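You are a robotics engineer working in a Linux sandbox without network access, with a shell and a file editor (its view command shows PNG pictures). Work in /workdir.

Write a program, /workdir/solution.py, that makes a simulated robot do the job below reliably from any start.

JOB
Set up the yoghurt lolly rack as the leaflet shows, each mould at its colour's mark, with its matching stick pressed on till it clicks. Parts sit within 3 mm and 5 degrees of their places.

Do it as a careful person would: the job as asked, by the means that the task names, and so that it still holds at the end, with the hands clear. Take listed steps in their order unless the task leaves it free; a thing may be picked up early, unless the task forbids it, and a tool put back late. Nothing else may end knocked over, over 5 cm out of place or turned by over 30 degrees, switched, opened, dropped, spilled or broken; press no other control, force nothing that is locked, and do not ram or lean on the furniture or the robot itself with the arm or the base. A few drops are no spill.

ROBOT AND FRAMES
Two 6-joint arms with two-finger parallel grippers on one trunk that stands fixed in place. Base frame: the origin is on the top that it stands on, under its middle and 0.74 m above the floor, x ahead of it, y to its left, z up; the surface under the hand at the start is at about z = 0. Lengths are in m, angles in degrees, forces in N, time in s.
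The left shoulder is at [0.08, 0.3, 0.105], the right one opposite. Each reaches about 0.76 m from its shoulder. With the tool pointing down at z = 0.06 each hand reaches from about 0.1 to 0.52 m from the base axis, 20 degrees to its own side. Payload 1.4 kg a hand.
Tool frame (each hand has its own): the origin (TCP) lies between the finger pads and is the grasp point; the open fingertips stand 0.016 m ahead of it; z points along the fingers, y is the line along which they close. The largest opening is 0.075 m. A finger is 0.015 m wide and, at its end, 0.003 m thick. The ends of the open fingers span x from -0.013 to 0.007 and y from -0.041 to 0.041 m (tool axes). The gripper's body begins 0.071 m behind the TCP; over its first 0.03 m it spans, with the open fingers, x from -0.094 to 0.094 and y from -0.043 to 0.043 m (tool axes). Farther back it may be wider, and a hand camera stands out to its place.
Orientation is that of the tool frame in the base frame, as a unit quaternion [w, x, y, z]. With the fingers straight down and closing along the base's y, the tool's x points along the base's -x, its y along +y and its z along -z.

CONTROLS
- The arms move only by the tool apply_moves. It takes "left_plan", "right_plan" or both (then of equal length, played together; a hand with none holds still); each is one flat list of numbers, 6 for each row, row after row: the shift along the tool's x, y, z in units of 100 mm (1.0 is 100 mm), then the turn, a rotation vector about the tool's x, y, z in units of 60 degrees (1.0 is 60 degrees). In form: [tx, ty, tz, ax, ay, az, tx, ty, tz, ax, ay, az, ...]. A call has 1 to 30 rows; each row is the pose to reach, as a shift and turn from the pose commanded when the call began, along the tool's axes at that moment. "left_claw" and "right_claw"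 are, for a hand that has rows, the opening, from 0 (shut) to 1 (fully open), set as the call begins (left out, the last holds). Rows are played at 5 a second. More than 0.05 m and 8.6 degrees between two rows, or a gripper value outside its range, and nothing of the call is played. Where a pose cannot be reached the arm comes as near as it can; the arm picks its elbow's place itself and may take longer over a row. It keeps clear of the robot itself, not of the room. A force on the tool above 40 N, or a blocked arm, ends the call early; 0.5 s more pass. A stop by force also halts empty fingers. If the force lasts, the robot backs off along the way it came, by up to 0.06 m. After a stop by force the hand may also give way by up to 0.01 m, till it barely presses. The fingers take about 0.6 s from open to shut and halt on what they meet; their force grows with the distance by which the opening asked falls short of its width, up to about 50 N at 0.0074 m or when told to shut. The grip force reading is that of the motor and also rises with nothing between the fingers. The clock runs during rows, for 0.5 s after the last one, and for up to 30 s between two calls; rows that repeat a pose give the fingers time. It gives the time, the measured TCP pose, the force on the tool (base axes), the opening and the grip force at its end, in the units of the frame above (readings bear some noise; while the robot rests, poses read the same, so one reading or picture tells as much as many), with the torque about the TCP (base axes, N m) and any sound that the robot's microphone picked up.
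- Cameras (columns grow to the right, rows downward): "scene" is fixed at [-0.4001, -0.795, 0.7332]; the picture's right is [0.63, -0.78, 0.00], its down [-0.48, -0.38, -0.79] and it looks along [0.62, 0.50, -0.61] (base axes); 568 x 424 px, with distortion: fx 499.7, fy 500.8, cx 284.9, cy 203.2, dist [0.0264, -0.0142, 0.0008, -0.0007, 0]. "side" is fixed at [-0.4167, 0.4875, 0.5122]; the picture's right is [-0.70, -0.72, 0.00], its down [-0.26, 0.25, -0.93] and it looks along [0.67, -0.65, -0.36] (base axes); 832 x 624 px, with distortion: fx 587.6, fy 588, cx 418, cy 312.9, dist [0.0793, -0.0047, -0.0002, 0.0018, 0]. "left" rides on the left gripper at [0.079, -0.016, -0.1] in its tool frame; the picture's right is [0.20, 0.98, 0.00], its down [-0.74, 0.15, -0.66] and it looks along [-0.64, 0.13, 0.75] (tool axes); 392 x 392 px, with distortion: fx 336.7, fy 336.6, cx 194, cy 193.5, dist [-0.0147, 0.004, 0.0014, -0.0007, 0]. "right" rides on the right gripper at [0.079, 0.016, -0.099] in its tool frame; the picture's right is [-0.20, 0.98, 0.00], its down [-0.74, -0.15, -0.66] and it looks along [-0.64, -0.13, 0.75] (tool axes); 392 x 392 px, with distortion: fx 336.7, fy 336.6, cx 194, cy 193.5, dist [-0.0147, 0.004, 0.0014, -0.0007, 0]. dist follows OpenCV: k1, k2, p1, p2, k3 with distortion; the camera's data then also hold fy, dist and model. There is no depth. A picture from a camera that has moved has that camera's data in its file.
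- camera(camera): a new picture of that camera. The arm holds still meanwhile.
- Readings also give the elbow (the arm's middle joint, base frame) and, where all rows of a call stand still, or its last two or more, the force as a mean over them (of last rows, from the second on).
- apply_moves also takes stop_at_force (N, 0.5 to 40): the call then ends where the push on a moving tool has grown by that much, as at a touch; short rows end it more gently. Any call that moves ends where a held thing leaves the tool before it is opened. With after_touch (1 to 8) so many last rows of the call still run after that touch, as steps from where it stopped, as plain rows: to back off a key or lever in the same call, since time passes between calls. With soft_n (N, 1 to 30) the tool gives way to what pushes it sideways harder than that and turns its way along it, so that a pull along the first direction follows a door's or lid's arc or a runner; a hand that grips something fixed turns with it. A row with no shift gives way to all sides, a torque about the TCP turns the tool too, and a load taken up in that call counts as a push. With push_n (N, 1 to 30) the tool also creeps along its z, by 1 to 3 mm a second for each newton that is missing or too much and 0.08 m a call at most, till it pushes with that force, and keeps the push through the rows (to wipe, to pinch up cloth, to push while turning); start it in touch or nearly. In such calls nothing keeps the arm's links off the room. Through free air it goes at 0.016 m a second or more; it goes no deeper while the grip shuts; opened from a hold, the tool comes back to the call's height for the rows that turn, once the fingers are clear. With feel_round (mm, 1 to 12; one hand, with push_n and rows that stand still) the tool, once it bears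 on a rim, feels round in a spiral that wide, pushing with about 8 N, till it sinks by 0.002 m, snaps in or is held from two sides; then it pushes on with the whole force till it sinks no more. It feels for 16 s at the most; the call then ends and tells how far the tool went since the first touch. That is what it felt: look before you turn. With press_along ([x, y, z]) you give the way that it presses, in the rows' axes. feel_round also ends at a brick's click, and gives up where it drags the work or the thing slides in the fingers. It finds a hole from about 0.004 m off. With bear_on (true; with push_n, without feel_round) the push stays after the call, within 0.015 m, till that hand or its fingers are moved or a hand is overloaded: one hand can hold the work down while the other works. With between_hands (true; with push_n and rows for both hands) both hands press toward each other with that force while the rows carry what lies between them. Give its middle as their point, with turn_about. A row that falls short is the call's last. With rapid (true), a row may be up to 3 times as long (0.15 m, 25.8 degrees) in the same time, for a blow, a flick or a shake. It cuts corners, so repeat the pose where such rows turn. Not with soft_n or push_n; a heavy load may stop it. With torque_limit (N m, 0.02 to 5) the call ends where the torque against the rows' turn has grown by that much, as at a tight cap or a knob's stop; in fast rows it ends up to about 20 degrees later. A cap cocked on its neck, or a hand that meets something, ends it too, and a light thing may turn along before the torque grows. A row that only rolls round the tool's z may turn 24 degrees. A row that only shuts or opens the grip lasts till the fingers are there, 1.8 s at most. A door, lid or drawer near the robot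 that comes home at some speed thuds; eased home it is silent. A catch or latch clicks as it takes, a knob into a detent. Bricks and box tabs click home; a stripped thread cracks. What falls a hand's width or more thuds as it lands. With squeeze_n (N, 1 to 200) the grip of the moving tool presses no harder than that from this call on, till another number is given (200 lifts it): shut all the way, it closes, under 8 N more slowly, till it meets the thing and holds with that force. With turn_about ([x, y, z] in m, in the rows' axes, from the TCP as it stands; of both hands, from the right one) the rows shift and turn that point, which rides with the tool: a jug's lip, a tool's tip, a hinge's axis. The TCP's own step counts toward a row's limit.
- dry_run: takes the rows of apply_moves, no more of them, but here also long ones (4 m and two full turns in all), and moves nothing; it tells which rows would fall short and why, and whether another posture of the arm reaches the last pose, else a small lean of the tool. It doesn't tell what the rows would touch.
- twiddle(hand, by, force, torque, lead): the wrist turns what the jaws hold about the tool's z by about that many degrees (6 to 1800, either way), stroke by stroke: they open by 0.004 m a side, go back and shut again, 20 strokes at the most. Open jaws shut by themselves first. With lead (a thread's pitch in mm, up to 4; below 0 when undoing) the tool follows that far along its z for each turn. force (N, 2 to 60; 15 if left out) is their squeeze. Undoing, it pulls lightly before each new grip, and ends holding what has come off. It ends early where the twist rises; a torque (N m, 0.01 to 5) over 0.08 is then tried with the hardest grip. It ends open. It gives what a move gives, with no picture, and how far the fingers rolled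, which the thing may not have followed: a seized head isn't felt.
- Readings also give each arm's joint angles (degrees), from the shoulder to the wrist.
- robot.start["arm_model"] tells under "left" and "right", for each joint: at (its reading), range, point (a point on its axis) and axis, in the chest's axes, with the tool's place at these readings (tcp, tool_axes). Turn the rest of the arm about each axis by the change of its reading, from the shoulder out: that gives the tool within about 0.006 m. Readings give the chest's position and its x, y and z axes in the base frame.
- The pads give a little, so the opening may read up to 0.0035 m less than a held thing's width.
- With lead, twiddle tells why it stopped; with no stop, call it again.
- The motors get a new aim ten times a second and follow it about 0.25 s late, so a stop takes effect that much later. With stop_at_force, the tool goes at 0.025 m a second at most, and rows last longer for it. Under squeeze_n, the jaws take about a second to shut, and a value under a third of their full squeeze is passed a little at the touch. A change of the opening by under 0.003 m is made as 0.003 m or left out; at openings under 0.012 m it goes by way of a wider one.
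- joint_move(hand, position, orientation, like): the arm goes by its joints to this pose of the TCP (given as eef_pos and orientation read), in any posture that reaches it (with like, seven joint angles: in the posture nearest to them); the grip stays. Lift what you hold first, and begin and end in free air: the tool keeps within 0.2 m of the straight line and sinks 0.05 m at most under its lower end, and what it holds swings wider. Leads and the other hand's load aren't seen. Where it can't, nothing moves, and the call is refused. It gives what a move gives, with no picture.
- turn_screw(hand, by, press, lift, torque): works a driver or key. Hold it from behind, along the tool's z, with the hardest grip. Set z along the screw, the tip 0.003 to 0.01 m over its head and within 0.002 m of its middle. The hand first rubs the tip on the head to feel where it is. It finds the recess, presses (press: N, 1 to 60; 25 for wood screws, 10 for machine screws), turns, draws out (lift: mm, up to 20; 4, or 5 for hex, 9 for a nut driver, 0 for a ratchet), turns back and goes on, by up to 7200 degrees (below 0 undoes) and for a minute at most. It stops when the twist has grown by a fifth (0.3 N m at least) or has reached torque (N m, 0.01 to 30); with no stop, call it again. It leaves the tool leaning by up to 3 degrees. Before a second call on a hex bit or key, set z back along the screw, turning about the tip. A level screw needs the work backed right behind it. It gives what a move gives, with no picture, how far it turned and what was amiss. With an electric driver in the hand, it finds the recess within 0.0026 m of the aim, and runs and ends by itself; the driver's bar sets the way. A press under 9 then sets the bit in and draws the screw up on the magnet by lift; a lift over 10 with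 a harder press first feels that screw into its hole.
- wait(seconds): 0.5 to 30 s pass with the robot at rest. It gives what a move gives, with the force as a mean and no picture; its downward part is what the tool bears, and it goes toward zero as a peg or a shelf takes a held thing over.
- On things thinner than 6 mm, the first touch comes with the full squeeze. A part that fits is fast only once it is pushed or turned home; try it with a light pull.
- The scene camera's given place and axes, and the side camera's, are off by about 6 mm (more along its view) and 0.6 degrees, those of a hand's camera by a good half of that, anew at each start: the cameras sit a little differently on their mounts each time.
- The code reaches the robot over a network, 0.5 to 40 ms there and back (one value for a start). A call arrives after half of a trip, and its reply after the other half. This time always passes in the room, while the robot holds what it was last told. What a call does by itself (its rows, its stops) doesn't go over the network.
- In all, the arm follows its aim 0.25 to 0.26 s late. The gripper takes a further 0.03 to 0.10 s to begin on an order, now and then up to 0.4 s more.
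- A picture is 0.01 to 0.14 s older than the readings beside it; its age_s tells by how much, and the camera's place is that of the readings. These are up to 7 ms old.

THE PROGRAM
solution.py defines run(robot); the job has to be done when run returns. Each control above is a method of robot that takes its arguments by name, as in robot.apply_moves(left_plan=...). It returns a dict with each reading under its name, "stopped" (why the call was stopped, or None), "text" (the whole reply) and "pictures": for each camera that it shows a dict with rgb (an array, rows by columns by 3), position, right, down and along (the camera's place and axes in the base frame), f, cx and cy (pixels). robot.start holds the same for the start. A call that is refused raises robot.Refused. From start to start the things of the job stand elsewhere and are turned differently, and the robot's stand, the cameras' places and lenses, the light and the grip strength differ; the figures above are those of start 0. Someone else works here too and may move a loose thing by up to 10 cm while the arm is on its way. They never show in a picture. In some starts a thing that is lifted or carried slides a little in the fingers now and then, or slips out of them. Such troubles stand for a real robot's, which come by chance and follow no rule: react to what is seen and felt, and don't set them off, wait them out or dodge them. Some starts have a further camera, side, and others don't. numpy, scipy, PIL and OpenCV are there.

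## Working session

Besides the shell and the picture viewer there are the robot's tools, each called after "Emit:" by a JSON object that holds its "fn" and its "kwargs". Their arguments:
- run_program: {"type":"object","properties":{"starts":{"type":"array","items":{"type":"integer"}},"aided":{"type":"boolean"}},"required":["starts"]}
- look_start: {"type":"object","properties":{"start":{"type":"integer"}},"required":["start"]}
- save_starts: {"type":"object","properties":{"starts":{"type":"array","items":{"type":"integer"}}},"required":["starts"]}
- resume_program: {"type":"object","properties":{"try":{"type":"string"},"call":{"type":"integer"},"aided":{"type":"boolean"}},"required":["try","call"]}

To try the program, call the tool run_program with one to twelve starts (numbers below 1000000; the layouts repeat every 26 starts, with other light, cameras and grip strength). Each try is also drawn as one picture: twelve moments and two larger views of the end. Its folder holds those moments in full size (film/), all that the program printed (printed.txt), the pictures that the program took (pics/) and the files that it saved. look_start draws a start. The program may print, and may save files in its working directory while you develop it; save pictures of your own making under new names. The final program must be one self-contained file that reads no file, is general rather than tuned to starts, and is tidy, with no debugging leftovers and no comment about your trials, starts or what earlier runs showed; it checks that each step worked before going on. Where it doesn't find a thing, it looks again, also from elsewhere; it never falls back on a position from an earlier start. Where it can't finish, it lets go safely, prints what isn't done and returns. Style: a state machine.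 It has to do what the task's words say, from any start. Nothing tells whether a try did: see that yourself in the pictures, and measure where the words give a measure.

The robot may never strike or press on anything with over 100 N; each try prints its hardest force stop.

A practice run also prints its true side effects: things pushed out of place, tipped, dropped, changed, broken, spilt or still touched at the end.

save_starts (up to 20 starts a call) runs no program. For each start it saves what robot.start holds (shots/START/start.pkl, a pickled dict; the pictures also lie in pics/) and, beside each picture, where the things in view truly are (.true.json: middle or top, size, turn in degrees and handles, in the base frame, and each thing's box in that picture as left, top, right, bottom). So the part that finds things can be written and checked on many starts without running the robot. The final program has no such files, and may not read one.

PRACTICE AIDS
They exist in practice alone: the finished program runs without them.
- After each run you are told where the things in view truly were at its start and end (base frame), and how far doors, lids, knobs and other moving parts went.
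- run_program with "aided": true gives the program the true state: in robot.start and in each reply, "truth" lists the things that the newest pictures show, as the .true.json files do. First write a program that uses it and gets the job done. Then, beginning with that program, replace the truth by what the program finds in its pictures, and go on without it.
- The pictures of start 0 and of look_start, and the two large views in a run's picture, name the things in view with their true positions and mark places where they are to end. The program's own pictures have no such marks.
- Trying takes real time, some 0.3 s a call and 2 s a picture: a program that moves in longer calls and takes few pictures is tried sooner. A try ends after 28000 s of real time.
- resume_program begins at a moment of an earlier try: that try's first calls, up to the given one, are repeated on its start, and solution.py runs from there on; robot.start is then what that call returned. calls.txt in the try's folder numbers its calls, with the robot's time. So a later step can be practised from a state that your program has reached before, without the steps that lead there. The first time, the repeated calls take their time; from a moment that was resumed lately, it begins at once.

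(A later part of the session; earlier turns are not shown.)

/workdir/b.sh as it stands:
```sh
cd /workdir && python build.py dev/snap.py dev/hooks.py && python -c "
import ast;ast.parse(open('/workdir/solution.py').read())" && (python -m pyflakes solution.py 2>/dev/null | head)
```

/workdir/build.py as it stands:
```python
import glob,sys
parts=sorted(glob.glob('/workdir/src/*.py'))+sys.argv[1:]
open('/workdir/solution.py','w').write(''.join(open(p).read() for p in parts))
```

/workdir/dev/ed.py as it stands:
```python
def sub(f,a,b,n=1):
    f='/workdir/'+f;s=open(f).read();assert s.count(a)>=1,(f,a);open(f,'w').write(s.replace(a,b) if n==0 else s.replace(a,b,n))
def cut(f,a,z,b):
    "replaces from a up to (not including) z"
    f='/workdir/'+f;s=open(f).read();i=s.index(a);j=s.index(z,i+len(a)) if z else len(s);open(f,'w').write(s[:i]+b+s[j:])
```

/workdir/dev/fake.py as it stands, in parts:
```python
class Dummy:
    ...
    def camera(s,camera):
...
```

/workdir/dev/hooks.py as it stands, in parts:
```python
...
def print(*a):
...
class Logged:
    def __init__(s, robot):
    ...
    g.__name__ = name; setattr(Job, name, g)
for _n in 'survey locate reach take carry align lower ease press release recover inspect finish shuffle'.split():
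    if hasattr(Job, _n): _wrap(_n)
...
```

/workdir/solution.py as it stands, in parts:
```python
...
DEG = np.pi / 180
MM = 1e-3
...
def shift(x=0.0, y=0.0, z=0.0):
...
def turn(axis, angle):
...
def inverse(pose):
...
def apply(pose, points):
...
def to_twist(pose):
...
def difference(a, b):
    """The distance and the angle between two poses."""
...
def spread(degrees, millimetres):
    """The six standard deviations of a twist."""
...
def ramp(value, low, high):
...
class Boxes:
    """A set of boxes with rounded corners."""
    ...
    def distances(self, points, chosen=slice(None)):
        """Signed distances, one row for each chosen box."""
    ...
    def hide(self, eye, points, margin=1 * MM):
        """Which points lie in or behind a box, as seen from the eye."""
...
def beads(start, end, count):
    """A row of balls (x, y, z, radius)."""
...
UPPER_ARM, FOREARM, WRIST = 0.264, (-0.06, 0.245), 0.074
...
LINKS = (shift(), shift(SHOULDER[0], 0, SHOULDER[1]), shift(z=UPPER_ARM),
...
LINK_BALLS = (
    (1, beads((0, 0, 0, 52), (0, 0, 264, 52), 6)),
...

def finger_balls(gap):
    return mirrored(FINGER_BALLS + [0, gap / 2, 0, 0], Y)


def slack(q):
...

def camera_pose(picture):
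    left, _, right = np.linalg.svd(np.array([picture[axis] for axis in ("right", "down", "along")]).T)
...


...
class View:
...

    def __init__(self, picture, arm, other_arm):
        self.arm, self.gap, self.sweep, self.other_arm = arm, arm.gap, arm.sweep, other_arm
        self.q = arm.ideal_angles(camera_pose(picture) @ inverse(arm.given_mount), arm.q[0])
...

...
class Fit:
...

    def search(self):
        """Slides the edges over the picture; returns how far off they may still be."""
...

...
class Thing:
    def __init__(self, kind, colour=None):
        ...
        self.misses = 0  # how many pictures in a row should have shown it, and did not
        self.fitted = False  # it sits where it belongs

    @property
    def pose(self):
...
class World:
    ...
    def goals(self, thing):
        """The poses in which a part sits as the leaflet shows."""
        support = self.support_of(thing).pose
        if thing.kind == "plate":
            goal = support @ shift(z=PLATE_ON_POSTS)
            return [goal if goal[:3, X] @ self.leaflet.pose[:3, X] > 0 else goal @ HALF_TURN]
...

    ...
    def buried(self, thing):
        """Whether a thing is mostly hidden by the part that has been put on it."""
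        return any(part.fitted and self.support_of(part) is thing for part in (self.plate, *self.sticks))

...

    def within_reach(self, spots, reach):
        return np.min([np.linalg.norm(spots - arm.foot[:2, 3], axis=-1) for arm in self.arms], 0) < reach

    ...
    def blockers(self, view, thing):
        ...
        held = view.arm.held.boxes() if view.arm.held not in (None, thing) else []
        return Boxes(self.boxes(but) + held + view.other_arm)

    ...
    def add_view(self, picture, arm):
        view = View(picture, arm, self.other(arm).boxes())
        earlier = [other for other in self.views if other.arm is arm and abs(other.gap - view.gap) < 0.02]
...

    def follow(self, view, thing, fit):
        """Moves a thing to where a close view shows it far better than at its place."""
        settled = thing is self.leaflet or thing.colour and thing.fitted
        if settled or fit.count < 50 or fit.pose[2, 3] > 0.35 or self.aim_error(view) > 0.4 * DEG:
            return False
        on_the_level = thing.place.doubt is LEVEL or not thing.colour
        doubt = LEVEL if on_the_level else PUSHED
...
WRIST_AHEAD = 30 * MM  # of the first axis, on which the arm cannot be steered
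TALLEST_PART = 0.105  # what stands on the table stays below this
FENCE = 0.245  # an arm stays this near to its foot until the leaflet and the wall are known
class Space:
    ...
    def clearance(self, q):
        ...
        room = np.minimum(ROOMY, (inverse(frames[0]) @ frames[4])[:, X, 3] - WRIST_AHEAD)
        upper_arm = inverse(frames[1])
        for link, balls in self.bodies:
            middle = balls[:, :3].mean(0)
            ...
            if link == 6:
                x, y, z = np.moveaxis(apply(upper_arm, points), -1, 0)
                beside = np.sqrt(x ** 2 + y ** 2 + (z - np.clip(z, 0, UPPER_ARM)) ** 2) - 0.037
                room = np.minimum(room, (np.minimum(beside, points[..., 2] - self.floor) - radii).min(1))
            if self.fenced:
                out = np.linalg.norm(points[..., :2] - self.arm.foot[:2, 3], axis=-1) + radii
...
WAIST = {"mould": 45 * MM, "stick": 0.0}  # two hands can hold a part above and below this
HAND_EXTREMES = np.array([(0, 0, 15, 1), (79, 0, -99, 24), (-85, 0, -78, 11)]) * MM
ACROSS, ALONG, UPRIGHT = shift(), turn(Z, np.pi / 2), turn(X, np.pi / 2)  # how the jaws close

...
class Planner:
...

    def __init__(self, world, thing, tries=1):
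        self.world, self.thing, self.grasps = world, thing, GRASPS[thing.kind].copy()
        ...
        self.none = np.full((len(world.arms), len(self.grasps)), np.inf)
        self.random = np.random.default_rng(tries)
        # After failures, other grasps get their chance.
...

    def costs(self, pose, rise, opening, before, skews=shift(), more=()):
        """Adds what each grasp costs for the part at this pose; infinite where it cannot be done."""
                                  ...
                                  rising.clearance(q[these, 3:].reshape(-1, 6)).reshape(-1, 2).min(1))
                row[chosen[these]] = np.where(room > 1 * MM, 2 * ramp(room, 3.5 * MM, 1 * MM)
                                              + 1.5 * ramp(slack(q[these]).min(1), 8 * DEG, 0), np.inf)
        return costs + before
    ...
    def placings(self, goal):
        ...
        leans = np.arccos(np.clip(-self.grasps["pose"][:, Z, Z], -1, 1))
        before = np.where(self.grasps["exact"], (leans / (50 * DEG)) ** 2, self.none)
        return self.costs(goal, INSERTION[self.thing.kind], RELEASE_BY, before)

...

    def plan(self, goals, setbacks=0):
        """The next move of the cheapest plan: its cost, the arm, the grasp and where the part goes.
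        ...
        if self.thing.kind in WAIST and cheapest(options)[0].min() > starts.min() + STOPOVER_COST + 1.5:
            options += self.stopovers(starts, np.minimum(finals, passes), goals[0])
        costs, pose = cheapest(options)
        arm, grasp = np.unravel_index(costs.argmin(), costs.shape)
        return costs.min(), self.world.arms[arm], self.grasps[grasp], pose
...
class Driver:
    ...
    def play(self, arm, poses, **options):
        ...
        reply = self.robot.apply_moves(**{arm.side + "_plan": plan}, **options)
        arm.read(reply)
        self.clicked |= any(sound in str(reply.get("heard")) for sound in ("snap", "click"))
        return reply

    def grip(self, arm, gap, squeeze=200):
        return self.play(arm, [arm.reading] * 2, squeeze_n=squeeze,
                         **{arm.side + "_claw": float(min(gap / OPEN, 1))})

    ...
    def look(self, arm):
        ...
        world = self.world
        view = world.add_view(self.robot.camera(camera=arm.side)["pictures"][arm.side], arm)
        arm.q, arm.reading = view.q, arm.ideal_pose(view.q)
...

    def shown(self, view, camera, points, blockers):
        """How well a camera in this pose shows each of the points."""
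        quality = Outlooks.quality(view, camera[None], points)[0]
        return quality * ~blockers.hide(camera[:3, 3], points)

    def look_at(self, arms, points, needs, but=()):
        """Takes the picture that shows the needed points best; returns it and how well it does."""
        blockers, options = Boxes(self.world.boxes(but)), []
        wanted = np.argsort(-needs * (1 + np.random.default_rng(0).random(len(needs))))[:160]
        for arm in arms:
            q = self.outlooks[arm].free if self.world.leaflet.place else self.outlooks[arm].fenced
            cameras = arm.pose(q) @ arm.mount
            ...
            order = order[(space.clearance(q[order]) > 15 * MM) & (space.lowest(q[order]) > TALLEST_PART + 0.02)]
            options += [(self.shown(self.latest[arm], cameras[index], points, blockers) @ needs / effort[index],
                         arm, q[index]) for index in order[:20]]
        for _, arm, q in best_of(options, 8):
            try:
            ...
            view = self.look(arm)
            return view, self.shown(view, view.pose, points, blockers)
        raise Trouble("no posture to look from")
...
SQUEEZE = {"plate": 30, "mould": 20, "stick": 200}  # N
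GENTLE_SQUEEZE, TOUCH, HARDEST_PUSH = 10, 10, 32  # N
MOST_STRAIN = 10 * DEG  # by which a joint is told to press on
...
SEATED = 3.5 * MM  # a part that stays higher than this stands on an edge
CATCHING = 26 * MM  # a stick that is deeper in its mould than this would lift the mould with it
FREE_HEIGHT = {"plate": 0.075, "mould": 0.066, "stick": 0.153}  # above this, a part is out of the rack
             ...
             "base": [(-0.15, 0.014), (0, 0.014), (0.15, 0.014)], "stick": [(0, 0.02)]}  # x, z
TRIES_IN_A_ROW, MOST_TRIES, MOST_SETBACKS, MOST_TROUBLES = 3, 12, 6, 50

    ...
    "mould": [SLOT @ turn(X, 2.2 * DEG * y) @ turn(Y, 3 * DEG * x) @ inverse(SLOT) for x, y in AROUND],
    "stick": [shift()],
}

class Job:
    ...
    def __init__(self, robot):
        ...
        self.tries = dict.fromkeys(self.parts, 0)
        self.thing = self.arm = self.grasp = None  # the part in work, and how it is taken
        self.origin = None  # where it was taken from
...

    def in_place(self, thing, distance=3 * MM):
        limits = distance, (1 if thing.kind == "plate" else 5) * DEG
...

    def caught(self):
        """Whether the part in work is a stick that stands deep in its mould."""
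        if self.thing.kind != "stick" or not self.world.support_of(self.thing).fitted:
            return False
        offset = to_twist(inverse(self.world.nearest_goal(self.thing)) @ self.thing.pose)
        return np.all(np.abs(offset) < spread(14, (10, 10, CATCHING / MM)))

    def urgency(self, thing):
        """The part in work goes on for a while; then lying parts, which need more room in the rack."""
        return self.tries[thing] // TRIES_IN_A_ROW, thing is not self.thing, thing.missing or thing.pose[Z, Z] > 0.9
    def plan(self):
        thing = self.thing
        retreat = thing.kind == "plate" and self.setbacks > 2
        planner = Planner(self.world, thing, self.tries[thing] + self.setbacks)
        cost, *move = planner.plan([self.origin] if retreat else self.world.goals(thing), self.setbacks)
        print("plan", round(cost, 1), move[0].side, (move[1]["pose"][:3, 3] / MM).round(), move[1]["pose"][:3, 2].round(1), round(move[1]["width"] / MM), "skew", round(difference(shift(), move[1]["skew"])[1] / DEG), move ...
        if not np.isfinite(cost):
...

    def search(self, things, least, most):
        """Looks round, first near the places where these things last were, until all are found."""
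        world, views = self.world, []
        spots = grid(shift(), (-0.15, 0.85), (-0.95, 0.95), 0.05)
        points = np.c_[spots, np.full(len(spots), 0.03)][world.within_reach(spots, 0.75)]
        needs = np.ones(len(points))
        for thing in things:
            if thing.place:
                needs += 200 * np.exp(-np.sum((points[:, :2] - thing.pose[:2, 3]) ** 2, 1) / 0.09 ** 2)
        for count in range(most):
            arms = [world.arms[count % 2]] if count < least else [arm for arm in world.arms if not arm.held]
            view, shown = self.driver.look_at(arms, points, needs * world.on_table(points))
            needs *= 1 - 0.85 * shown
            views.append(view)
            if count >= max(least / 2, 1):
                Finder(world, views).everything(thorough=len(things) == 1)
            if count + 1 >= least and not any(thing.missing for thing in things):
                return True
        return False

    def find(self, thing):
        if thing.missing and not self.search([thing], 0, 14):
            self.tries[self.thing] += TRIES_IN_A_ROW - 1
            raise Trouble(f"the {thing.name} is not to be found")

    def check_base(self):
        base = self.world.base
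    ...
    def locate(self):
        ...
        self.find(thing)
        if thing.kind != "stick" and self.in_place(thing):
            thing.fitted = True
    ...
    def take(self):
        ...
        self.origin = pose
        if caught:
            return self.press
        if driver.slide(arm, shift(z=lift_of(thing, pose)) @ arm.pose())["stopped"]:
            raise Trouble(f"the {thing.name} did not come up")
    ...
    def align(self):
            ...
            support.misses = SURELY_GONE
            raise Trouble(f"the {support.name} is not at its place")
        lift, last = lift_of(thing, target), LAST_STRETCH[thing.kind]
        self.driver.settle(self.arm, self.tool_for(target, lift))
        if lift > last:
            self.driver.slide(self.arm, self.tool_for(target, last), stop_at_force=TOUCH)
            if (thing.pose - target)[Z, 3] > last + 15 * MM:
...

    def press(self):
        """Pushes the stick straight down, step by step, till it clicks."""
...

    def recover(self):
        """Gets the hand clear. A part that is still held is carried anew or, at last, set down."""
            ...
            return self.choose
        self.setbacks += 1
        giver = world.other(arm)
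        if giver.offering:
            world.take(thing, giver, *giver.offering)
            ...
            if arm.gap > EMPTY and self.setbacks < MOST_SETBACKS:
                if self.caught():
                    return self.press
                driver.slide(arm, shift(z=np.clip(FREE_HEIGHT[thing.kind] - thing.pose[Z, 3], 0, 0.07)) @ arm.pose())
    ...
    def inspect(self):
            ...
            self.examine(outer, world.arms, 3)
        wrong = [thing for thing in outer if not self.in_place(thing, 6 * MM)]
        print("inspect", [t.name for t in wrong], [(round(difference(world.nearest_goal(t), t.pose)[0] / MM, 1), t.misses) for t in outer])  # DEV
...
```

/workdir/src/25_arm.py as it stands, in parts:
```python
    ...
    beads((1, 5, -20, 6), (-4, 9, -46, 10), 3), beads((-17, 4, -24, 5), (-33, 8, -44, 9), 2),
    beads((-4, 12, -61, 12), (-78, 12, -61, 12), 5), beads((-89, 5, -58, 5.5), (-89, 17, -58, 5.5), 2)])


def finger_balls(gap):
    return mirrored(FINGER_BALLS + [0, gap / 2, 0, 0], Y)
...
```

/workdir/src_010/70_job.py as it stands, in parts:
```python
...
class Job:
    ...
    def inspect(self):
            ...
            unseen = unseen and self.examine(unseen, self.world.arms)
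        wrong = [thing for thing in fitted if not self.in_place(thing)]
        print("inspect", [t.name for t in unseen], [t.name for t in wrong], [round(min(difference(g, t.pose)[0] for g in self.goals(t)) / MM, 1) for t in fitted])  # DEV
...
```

View /workdir/tmp/a.png

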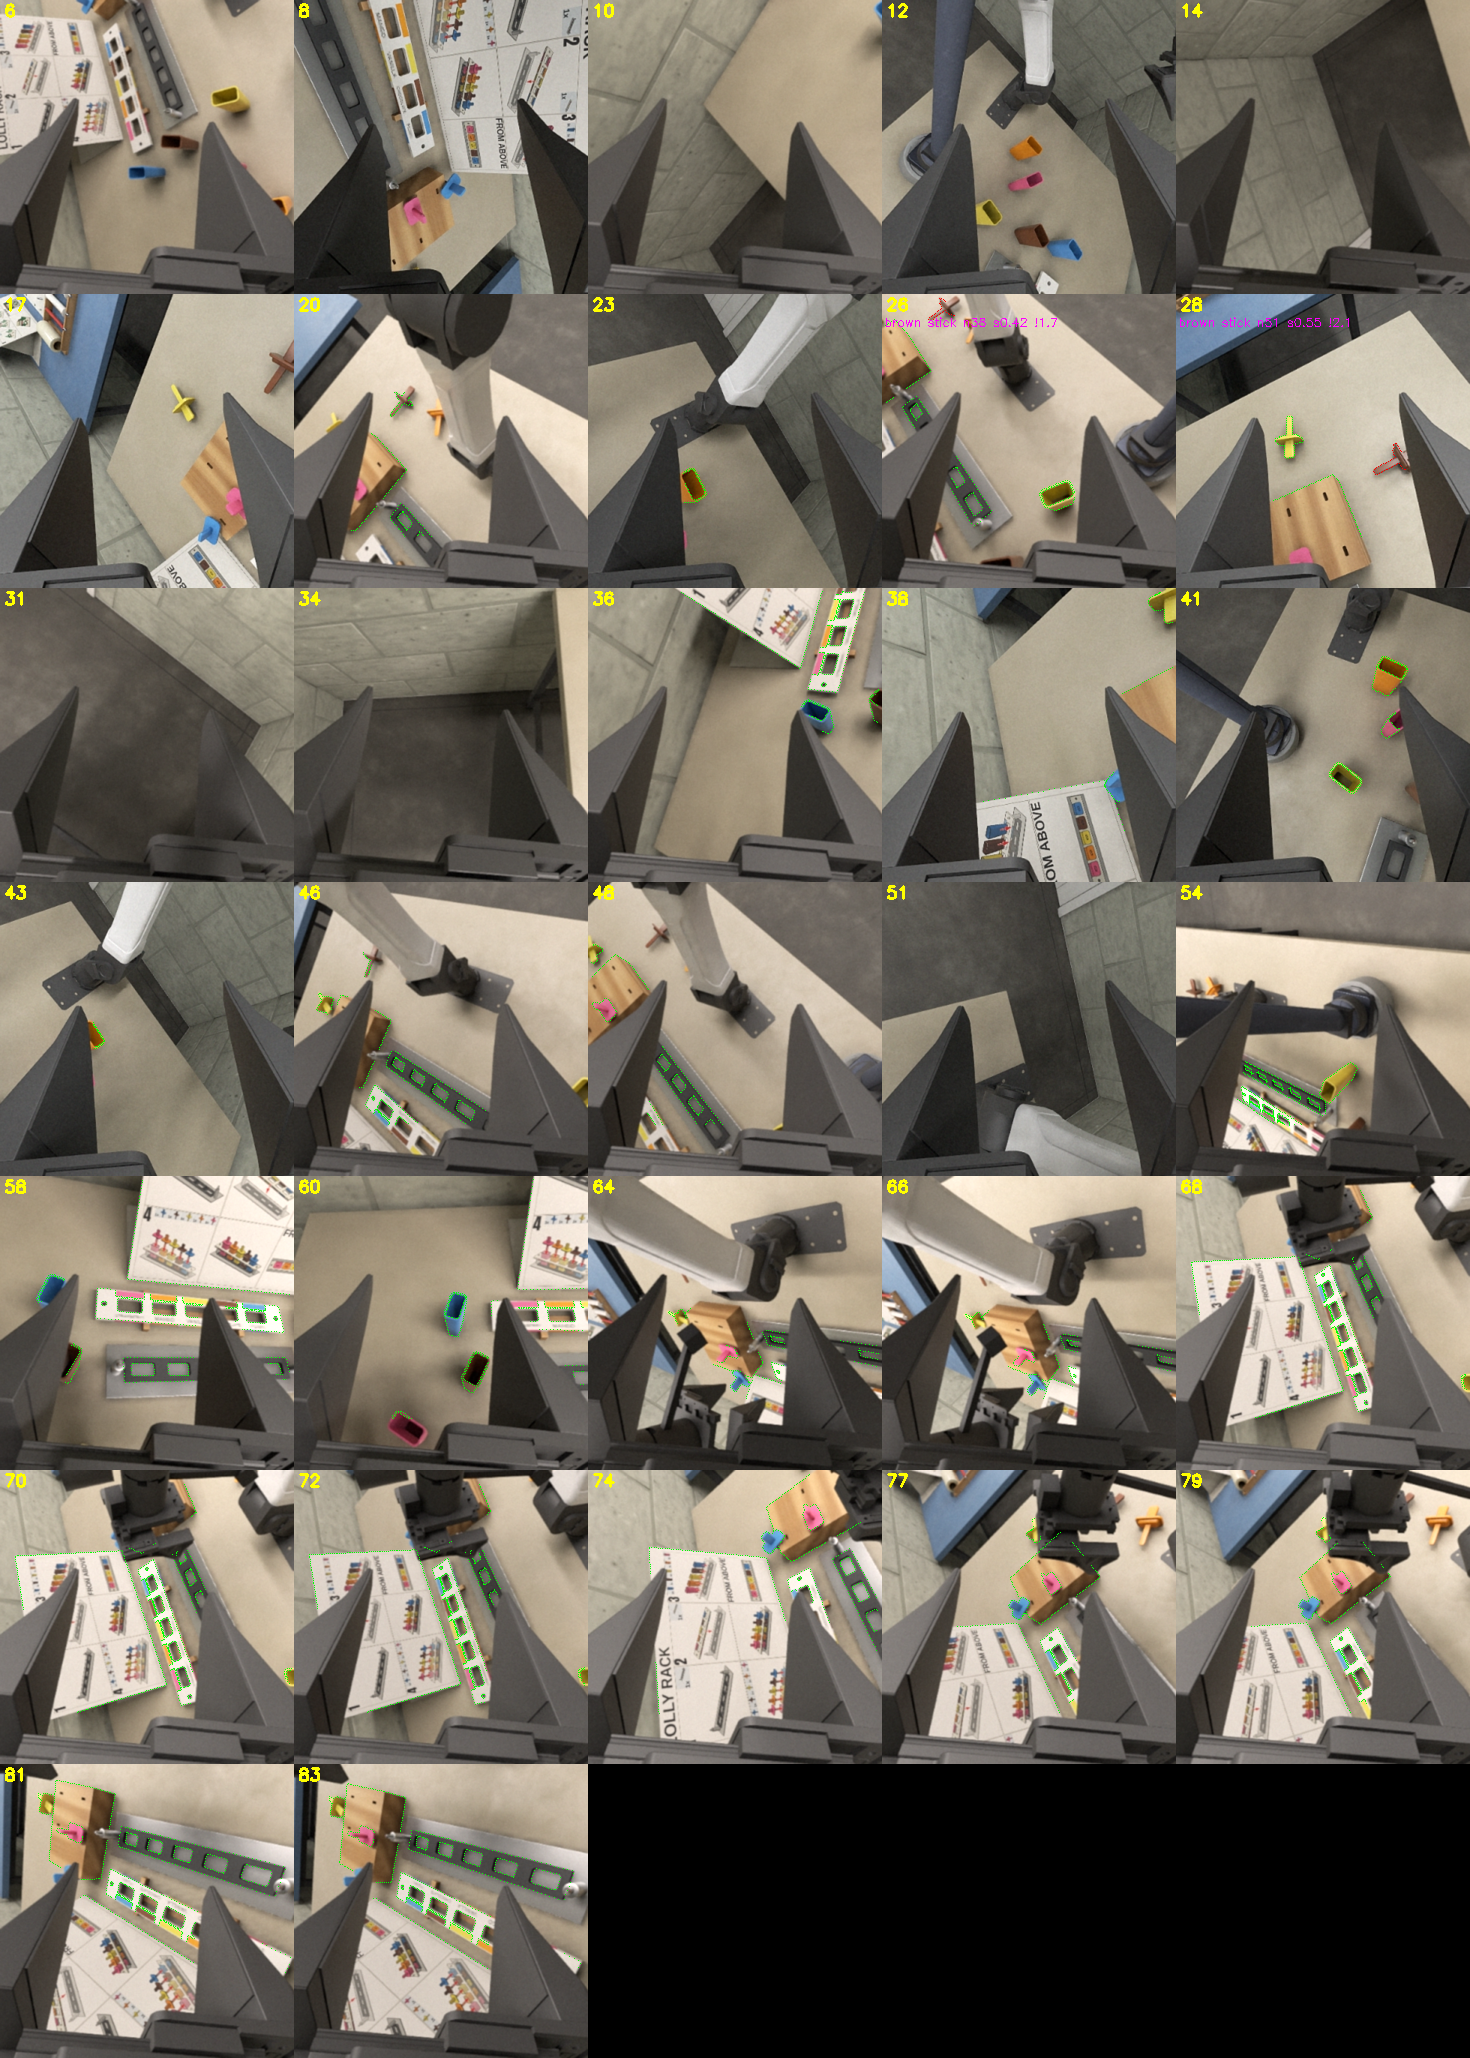

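```bash
cd /workdir && python - <<'EOF'
exec(open('/workdir/dev/ed.py').read())
A,V,W,S,P,G,M,J=['src/%s.py'%n for n in '25_arm 30_vision 40_world 45_search 50_paths 55_grasps 60_motion 70_job'.split()]
# arm
sub(A,'''def finger_balls(gap):''','''HAND_EXTREMES = np.array([(0, 0, 15, 1), (79, 0, -99, 24), (-88, 0, -59, 6), (-80, 0, -97, 20)]) * MM


def finger_balls(gap):''')
sub(A,'''    beads((-4, 12, -61, 12), (-78, 12, -61, 12), 5), beads((-89, 5, -58, 5.5), (-89, 17, -58, 5.5), 2)])


HAND''','''    beads((-4, 12, -61, 12), (-78, 12, -61, 12), 5), beads((-89, 5, -58, 5.5), (-89, 17, -58, 5.5), 2)])
HAND''')
sub(A,'''def camera_pose(picture):''','''def beside_upper_arm(frames, balls):
    """How far balls in the tool's axes are from the axis of the upper arm."""
    x, y, z = np.moveaxis(apply(inverse(frames[1]) @ frames[6], balls[:, :3]), -1, 0)
    return (np.sqrt(x ** 2 + y ** 2 + (z - np.clip(z, 0, UPPER_ARM)) ** 2) - balls[:, 3]).min(-1)


def camera_pose(picture):''')
sub(P,'''        upper_arm = inverse(frames[1])
''','')
cut(P,'''                x, y, z = np.moveaxis(apply(upper_arm''','''            if self.fenced:''','''                room = np.minimum(room, beside_upper_arm(frames, balls) - UPPER_ARM_RADIUS)
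                room = np.minimum(room, (points[..., 2] - radii).min(1) - self.floor)
''')
sub(P,'''TALLEST_PART =''','''UPPER_ARM_RADIUS = 40 * MM
TALLEST_PART =''')
# grasps
cut(G,'HAND_EXTREMES = ','ACROSS, ALONG','')
sub(G,'''    def __init__(self, world, thing, tries=1):''','''    def __init__(self, world, thing, failures=()):''')
cut(G,'''        self.random = np.random.default_rng(tries)''','''    def costs(''','''        self.random = np.random.default_rng(len(failures))
        self.fees = np.tile(self.grasps["cost"], (len(world.arms), 1))
        for arm, pose in failures:  # grasps like one that has failed give way to others
            likeness = (self.grasps["pose"][:, :3, :3] * pose[:3, :3]).sum((1, 2))
            self.fees[world.arms.index(arm)] += 1.2 * ramp(likeness, 1 + 2 * np.cos(15 * DEG), 3)

''')
sub(G,'''                row[chosen[these]] = np.where(room > 1 * MM, 2 * ramp(room, 3.5 * MM, 1 * MM)
                                              + 1.5 * ramp(slack(q[these]).min(1), 8 * DEG, 0), np.inf)''',
'''                fold = beside_upper_arm(arm.chain(q[these, 0], LINKS), HAND_EXTREMES)
                row[chosen[these]] = (np.where(room > 1 * MM, 2 * ramp(room, 3.5 * MM, 1 * MM), np.inf)
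                                      + 1.5 * ramp(slack(q[these]).min(1), 8 * DEG, 0)
                                      + 2 * ramp(fold, 75 * MM, 45 * MM))''')
cut(G,'''        before = np.where(self.grasps["exact"]''','''        return self.costs(goal''','''        downward = -(self.grasps["pose"] @ self.world.arms[0].mount)[:, Z, Z]  # of the camera's view
        costs = (leans / (50 * DEG)) ** 2 + 1.5 * ramp(downward, 0.5, 0.05)
        before = np.where(self.grasps["exact"], costs, self.none)
''')
sub(G,'''    def plan(self, goals, setbacks=0):''','''    def plan_stopover(self):
        """Like `plan`, for a part that is only to be set down somewhere."""
        options = self.stopovers(self.starts(), np.zeros(self.none.shape), self.thing.pose)
        return self.first_move(options or [(self.none, None)])

    def first_move(self, options):
        costs, pose = cheapest(options)
        arm, grasp = np.unravel_index(costs.argmin(), costs.shape)
        return costs.min(), self.world.arms[arm], self.grasps[grasp], pose

    def plan(self, goals, setbacks=0):''')
cut(G,'''goals[0])
        costs, pose = cheapest(options)''',None,'''goals[0])
        return self.first_move(options)
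''')
# world
sub(W,'''        self.fitted = False  # it sits where it belongs
''','''        self.fitted = False  # it sits where it belongs
        self.clicked = False  # a stick has snapped onto its mould
''')
sub(W,'''        support = self.support_of(thing).pose
''','''        support = self.support_of(thing)
        support = self.goals(support)[0] if thing.clicked else support.pose
''')
sub(W,'''return any(part.fitted and self.support_of(part) is thing for part in (self.plate, *self.sticks))''',
 '''return any((part.fitted or part.clicked) and self.support_of(part) is thing
                   for part in (self.plate, *self.sticks))''')
sub(W,'''        view = View(picture, arm, self.other(arm).boxes())''','''        view = View(picture, arm, self.other(arm).boxes() + arm.boxes()[:len(LINK_BALLS[0][1])])''')
sub(W,'view.other_arm','view.arm_boxes')
sub(V,'''def __init__(self, picture, arm, other_arm):
        self.arm, self.gap, self.sweep, self.other_arm = arm, arm.gap, arm.sweep, other_arm''','''def __init__(self, picture, arm, arm_boxes):
        self.arm, self.gap, self.sweep = arm, arm.gap, arm.sweep
        self.arm_boxes = arm_boxes  # what may hide things: the other arm, and its own upper arm''')
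sub(W,'''    def follow(self, view, thing, fit):
        """Moves a thing to where a close view shows it far better than at its place."""
        settled = thing is self.leaflet or thing.colour and thing.fitted
        if settled or fit.count''','''    def follow(self, view, thing, fit):
        """Moves a thing to where a close view shows it far better than at its place."""
        awaited = view.arm.held and self.support_of(view.arm.held) is thing
        if thing is self.leaflet or thing.colour and thing.fitted and not awaited:
            return False
        if fit.count''')
# driver
sub(M,'''        arm.read(reply)
        self.clicked |= any(sound in str(reply.get("heard")) for sound in ("snap", "click"))
        return reply
''','''        arm.read(reply)
        return self.listen(reply)

    def listen(self, reply):
        self.clicked |= any(sound in str(reply.get("heard")) for sound in ("snap", "click"))
        return reply
''')
sub(M,'''self.robot.camera(camera=arm.side)["pictures"]''','''self.listen(self.robot.camera(camera=arm.side))["pictures"]''')
cut(M,'''    def shown(self''','''        for arm in arms:
            q = self.outl''','''    def shown(self, view, camera, points, blockers):
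        """How well a camera in this pose shows each of the points; a hidden one counts for little."""
        quality = Outlooks.quality(view, camera[None], points)[0]
        return quality * np.where(Boxes(blockers).hide(camera[:3, 3], points), 0.2, 1)

    def look_at(self, arms, points, needs, but=()):
        """Takes the picture that shows the needed points best; returns it and how well it does."""
        room, options = self.world.boxes(but), []
        wanted = np.argsort(-needs * (1 + np.random.default_rng(0).random(len(needs))))[:160]
''')
cut(M,'''            options += [(self.shown(''','''        for _, arm, q in best_of''','''            blockers = room + self.world.other(arm).boxes()
            options += [(self.shown(self.latest[arm], cameras[index], points, blockers) @ needs / effort[index],
                         arm, q[index]) for index in order[:30]]
''')
sub(M,'return view, self.shown(view, view.pose, points, blockers)','return view, self.shown(view, view.pose, points, room + view.arm_boxes)')
# job
sub(J,'GENTLE_SQUEEZE, TOUCH, HARDEST_PUSH = 10, 10, 32  # N','GENTLE_SQUEEZE, TOUCH, HARDEST_PUSH = 10, 10, 30  # N\nYIELDING = 0.35 * MM  # by how much a stick is let go sideways at each step, for each newton')
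sub(J,'''CATCHING =''','''ON_RIM = 9 * MM  # a stick that is lower than this may touch the rim of its mould
LOOSENING = 5.5 * MM  # so far a stick may be lifted, for its mould then stays in the pocket
CATCHING =''')
sub(J,'''TRIES_IN_A_ROW, MOST''','''# How far a part may seem to be off its place: sideways and upward at its landmarks, and by its turn.
LEEWAY = {"plate": (3.5 * MM, SEATED, 2 * DEG), "mould": (6 * MM, SEATED, 7 * DEG), "stick": (7 * MM, 7 * MM, 8 * DEG)}
TRIES_IN_A_ROW, MOST''')
sub(J,'''    "stick": [shift()],
''','''    "stick": [shift(1.5 * MM * x, 1.5 * MM * y) for x, y in AROUND],
''')
sub(J,'''        self.thing = self.arm''','''        self.failures = {thing: [] for thing in self.parts}  # the arms and grasps that did not do
        self.thing = self.arm''')
cut(J,'''    def in_place(''','''    def caught(''','''    def in_place(self, thing):
        if thing.missing:
            return False
        goal, marks = self.world.nearest_goal(thing), [(x, 0, z) for x, z in LANDMARKS[thing.kind]]
        offsets = apply(thing.pose, marks) - apply(goal, marks)
        off = np.hypot(*offsets.T[:2]).max(), np.abs(offsets[:, Z]).max(), difference(goal, thing.pose)[1]
        return np.all(np.less(off, LEEWAY[thing.kind]))

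''')
cut(J,'''    def caught(''','''    def urgency(''','''    def caught(self):
        """Whether the part in work is a stick that stands deep in its mould."""
        thing, mould = self.thing, self.world.support_of(self.thing)
        if thing.kind != "stick" or not mould.fitted:
            return False
        offset = to_twist(inverse(self.world.nearest_goal(thing)) @ thing.pose)
        return thing.clicked or np.all(np.abs(offset) < spread(18, (12, 12, CATCHING / MM)))

''')
cut(J,'''        retreat = thing.kind''','''        print("plan"''','''        planner = Planner(self.world, thing, self.failures[thing])
        if thing.kind == "stick" and not self.world.support_of(thing).fitted:
            cost, *move = planner.plan_stopover()
        elif thing.kind == "plate" and self.setbacks > 2:
            cost, *move = planner.plan([self.origin])
        else:
            cost, *move = planner.plan(self.world.goals(thing), self.setbacks)
''')
cut(J,'''    def search(self''','''    def find(self''','''    def search(self, things, least, most):
        """Looks round until all these things are found: first where they were, or where their colour shows."""
        world, views = self.world, []
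        spots = grid(shift(), (-0.15, 0.85), (-0.95, 0.95), 0.05)
        points = np.c_[spots, np.full(len(spots), 0.03)][world.within_reach(spots, 0.75)]
        needs, hints, used = np.ones(len(points)), [thing.pose[:3, 3] for thing in things if thing.place], []
        for count in range(most):
            for hint in hints:
                if all(np.linalg.norm(hint - other) > 0.06 for other in used):
                    needs += 100 * np.exp(-np.sum((points - hint)[:, :2] ** 2, 1) / 0.07 ** 2)
                    used.append(hint)
            arms = [world.arms[count % 2]] if count < least else [arm for arm in world.arms if not arm.held]
            view, shown = self.driver.look_at(arms, points, needs * world.promise(points))
            needs *= 1 - 0.85 * shown
            views.append(view)
            if count >= max(least / 2 - 1, 1):
                finder = Finder(world, views)
                finder.everything(thorough=len(things) == 1 or count > 2 * least)
                hints = [patch.view.on_level(patch.centre, 0.03) for thing in things
                         if thing.missing and thing.colour and world.leaflet.place
                         for patch in finder.patches(thing.colour)[:2]]
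            if count + 1 >= least and not any(thing.missing for thing in things):
                return True
        return False

''')
sub(W,'''    def within_reach(''','''    def promise(self, points):
        """How likely a thing is to lie at each of these points: most of all in the open, near the rack."""
        if not self.leaflet.place:
            return np.ones(len(points))
        furniture = [part for thing in (self.leaflet, self.block) if thing.place for part in thing.boxes()]
        free = Boxes(furniture).distances(points).min(0) > 0
        nearness = ramp(np.linalg.norm(points - self.rest.pose[:3, 3], axis=1), 0.75, 0.5)
        return self.on_table(points) * (0.05 + 0.95 * free * nearness)

    def within_reach(''')
sub(J,'''        if thing.kind != "stick" and self.in_place(thing):''','''        if (thing.kind != "stick" or thing.clicked) and self.in_place(thing):''')
sub(J,'''        if caught:
            return self.press
''','''        if caught:
            return self.loosen
''')
sub(J,'''            raise Trouble(f"the {support.name} is not at its place")
''','''            raise Trouble(f"the {support.name} is not at its place")
        if support and support.kind == "mould" and not self.in_place(support):
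            support.fitted = False
            raise Trouble(f"the {support.name} does not sit right")
''')
cut(J,'''    def press(self):''','''    def recover(self):''','''    def loosen(self):
        """Raises and straightens a stick that stands in its mould, a little elsewhere at each try."""
        thing, arm = self.thing, self.arm
        self.aim_at(self.world.nearest_goal(thing))
        target = self.target(self.look()) @ self.nudges[(self.tries[thing] - 1) // 2 % len(self.nudges)]
        above = (thing.pose - target)[Z, 3]
        self.driver.slide(arm, shift(z=np.clip(ON_RIM - above, 0, LOOSENING)) @ arm.pose())
        self.driver.settle(arm, self.tool_for(target, (thing.pose - target)[Z, 3]), 0.5 * MM)
        self.seat = self.seat @ inverse(self.target(self.driver.latest[arm])) @ target
        return self.press

    def press(self):
        """Pushes the stick down step by step till it clicks, and lets the mould guide it."""
        thing, arm, driver = self.thing, self.arm, self.driver
        tool, arm.strain = self.tool_for(self.target(driver.latest[arm])), np.zeros(6)
        hardest, aside = TOUCH if thing.clicked else HARDEST_PUSH, np.zeros(2)
        for _ in range(30):
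            above = (arm.pose() - tool)[Z, 3]
            print("press", (to_twist(inverse(tool) @ arm.pose()) / spread(1, 1)).round(1), "above", round(above / MM, 1), arm.force, (arm.strain / DEG).round(1), (aside / MM).round(1), driver.clicked)  # DEV
            if driver.clicked or arm.force[Z] > hardest or np.abs(arm.strain).max() > MOST_STRAIN or above < -6 * MM:
                break
            if above < ON_RIM and arm.force[Z] > 3:
                aside = np.clip(aside + YIELDING * arm.force[:2], -3.5 * MM, 3.5 * MM)
            reply = driver.slide(arm, shift(*aside, above - np.clip(above / 3, 2.5 * MM, 8 * MM)) @ tool)
            if reply["stopped"]:
                arm.strain = np.zeros(6)
            if reply["stopped"] or "out of reach" in reply["text"]:
                break
        driver.relax(arm)
        self.seat = self.seat @ shift(z=0 if driver.clicked else max(above, 0))
        return self.release

    def release(self):
        """Lets go, draws back, and looks where the part has come to rest."""
        thing, arm, driver = self.thing, self.arm, self.driver
        pose = self.support.pose @ self.seat if self.support else self.seat
        pressed = thing.kind == "stick" and self.support
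        driver.grip(arm, arm.gap + RELEASE_BY)
        thing.clicked |= bool(pressed and driver.clicked)
        self.world.let_go(thing, pose, PUSHED if pressed and not thing.clicked else JUST_PUT)
        thing.fitted = thing.clicked
        driver.slide(arm, arm.pose() @ shift(z=-APPROACH))
        self.look()
        driver.rise(arm)
        self.look()
        if not thing.fit and not thing.shown_in(self.examine([thing], [arm])[0]) and not thing.fitted:
            thing.misses = SURELY_GONE
        thing.clicked |= bool(pressed and driver.clicked)
        thing.fitted = (thing.kind != "stick" or thing.clicked) and self.in_place(thing)
        if self.support and not thing.fitted:
            self.failures[thing].append((arm, self.grasp["pose"]))
        print(thing.name, "rests", (to_twist(inverse(pose) @ thing.pose) / spread(1, 1)).round(1), thing.clicked, thing.fitted, thing.lost)  # DEV
        return self.choose

''')
sub(J,'''        self.setbacks += 1
''','''        self.setbacks += 1
        self.failures[thing].append((arm, self.grasp["pose"]))
''')
sub(J,'''                if self.caught():
                    return self.press''','''                if self.caught():
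                    return self.loosen''')
sub(J,'if not self.in_place(thing, 6 * MM)]','if not self.in_place(thing)]')
EOF
cat > dev/lint.py <<'EOF'
import ast,builtins,sys,symtable
src=open('/workdir/solution.py').read();top=symtable.symtable(src,'s','exec');G={s.get_name() for s in top.get_symbols() if s.is_assigned() or s.is_imported() or s.is_namespace()};used=set()
def walk(t):
    for s in t.get_symbols():
        n=s.get_name()
        if s.is_global() and s.is_referenced():
            used.add(n)
            if n not in G and not hasattr(builtins,n):print('undefined',n,'in',t.get_name())
        if t.get_type()=='function' and s.is_local() and s.is_assigned() and not s.is_referenced() and n!='_' and not any(n in [x.get_name() for x in c.get_symbols()] for c in t.get_children()):print('unused local',n,'in',t.get_name())
    for c in t.get_children():walk(c)
walk(top);print('unused globals',sorted(G-used-{'run'}))
T=ast.parse(src);attrs={n.attr for n in ast.walk(T) if isinstance(n,ast.Attribute) and isinstance(n.ctx,ast.Load)}
defs={f.name for c in ast.walk(T) if isinstance(c,ast.ClassDef) for f in c.body if isinstance(f,ast.FunctionDef)};st={n.attr for n in ast.walk(T) if isinstance(n,ast.Attribute) and isinstance(n.ctx,ast.Store)}
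print('unused members',sorted(x for x in (defs|st)-attrs if not x.startswith('__')))
print('unknown self attrs',sorted({n.attr for n in ast.walk(T) if isinstance(n,ast.Attribute) and isinstance(n.value,ast.Name) and n.value.id in('self','world','driver','arm','thing','view','fit','planner','finder')}-defs-st))
EOF
echo 'cd /workdir && python build.py dev/snap.py dev/hooks.py && python dev/lint.py' > b.sh; sed -i "s/lower ease press/lower ease loosen press/" dev/hooks.py; sh b.sh; cat feas.sh dev/feas.py
```

```text
unused local back in camera_jacobian
unused local frames in centres
unused local frames in boxes
unused local hue in measure_features
unused local labels in blobs
unused local centres in blobs
unused local pieces in resting_guesses
unused local lowered in tumbled_guesses
unused local pose in merit
unused local rough in merit
unused local heights in plate
unused local least in guesses
unused local rank in small
unused local patch in small
unused local hand in in_hand
unused local patch in in_hand
unused local pose in lowest
unused local at in hover
unused local blockers in look_at
unused globals ['HANDLE_HEIGHT', 'SLOT', 'STEM_LENGTH', 'UPRIGHT', '_', '_JOB', 'os']
unused members []
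unknown self attrs []
cd /workdir; (python dev/feas.py $(seq 0 2 25) > tmp/f0.txt 2>&1 &  python dev/feas.py $(seq 1 2 25) > tmp/f1.txt 2>&1; wait); cat tmp/f0.txt tmp/f1.txt | sort -n
exec(open('/workdir/dev/lib.py').read())
def true_world(s,sign=1):
    w=World(start_of(s));T=true_things(s);ms=list(w.moulds);ss=list(w.sticks);rng=np.random.default_rng(s+100*sign+1000);rng.shuffle(ms);rng.shuffle(ss)
    for t in T:
        n=t['name'];x,y,z=t['centre']
        th={'rack base':w.base,'slotted plate':w.plate,'stick block':w.block,'leaflet':w.leaflet,'plate rest':w.rest}.get(n) or (ms if n=='lolly mould' else ss).pop()
        p=true_pose(t)
        if p is None:p=flat(x,y,t['yaw']*DEG+(sign<0)*np.pi)@resting(th.kind,turn(X,(t['tilt'] if th.kind=='stick' else 92.6)*DEG))
        w.put(th,p,LEVEL)
    if not w.rest.place:w.put(w.rest,shift(z=-.014)@w.plate.pose,LEVEL)
    return w
def goals_of(w,th):
    if th.kind=='plate':
        g=w.base.pose@shift(z=PLATE_ON_POSTS);return [g if g[:3,0]@w.leaflet.pose[:3,0]>0 else g@HALF_TURN]
    k=COLOURS.index(th.colour);g=w.plate.pose@shift((k-2)*PITCH,0,POCKET_FLOOR-PLATE_ON_POSTS+(MOULD_HEIGHT if th.kind=='stick' else 0));return [g,g@HALF_TURN]
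if __name__=='__main__':
  for s in map(int,sys.argv[1:]):
    w=true_world(s);out=[];t0=time.time()
    for group in([w.plate],w.moulds,w.sticks):
        todo=list(group);fails=0;n={}
        if group is w.sticks:todo.sort(key=lambda t:(t.pose[2,2]>.9))
        while todo and fails<len(todo):
            th=todo[0];G=goals_of(w,th);origin=th.pose
            cost,arm,g,to=Planner(w,th).plan(G);n[th]=n.get(th,0)+1
            if not np.isfinite(cost) or n[th]>4:todo.append(todo.pop(0));fails+=1;continue
            sk=difference(shift(),g['skew'])[1]/DEG
            o=f"{th.kind[0]}{'' if th.pose[2,2]>.9 else '_'}{cost:.0f}"+(f'[{sk:.0f}]' if sk>0 else '');fails=0;pose=th.pose@g['pose']
            for k in range(5):
                o+=arm.side[0].upper();w.take(th,arm,g,inverse(g['pose']));arm.q=arm.angles(pose)[0];arm.gap=g['width']
                cost,taker,g,to=Planner(w,th).plan(G)
                if not np.isfinite(cost):o+='!';to=origin
                w.let_go(th,to)
                if taker is arm or not np.isfinite(cost):break
                arm=taker;pose=to@g['pose']
            home=any(np.allclose(to,x) for x in G);lean=np.arccos(np.clip(-g['pose'][2,2],-1,1))/DEG
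            out.append(o+(('/%d'%lean if lean>25 else '') if home else '>'))
            if home:todo.pop(0)
        for th in todo:
            out+=[f'FAIL({th.kind} {th.pose[:3,3].round(2)} up{th.pose[2,2]:.1f})']
    print(s,'%.0fs'%(time.time()-t0),' '.join(o for o in out if not(len(o)==3 and o[1] in '012')),flush=True)
```

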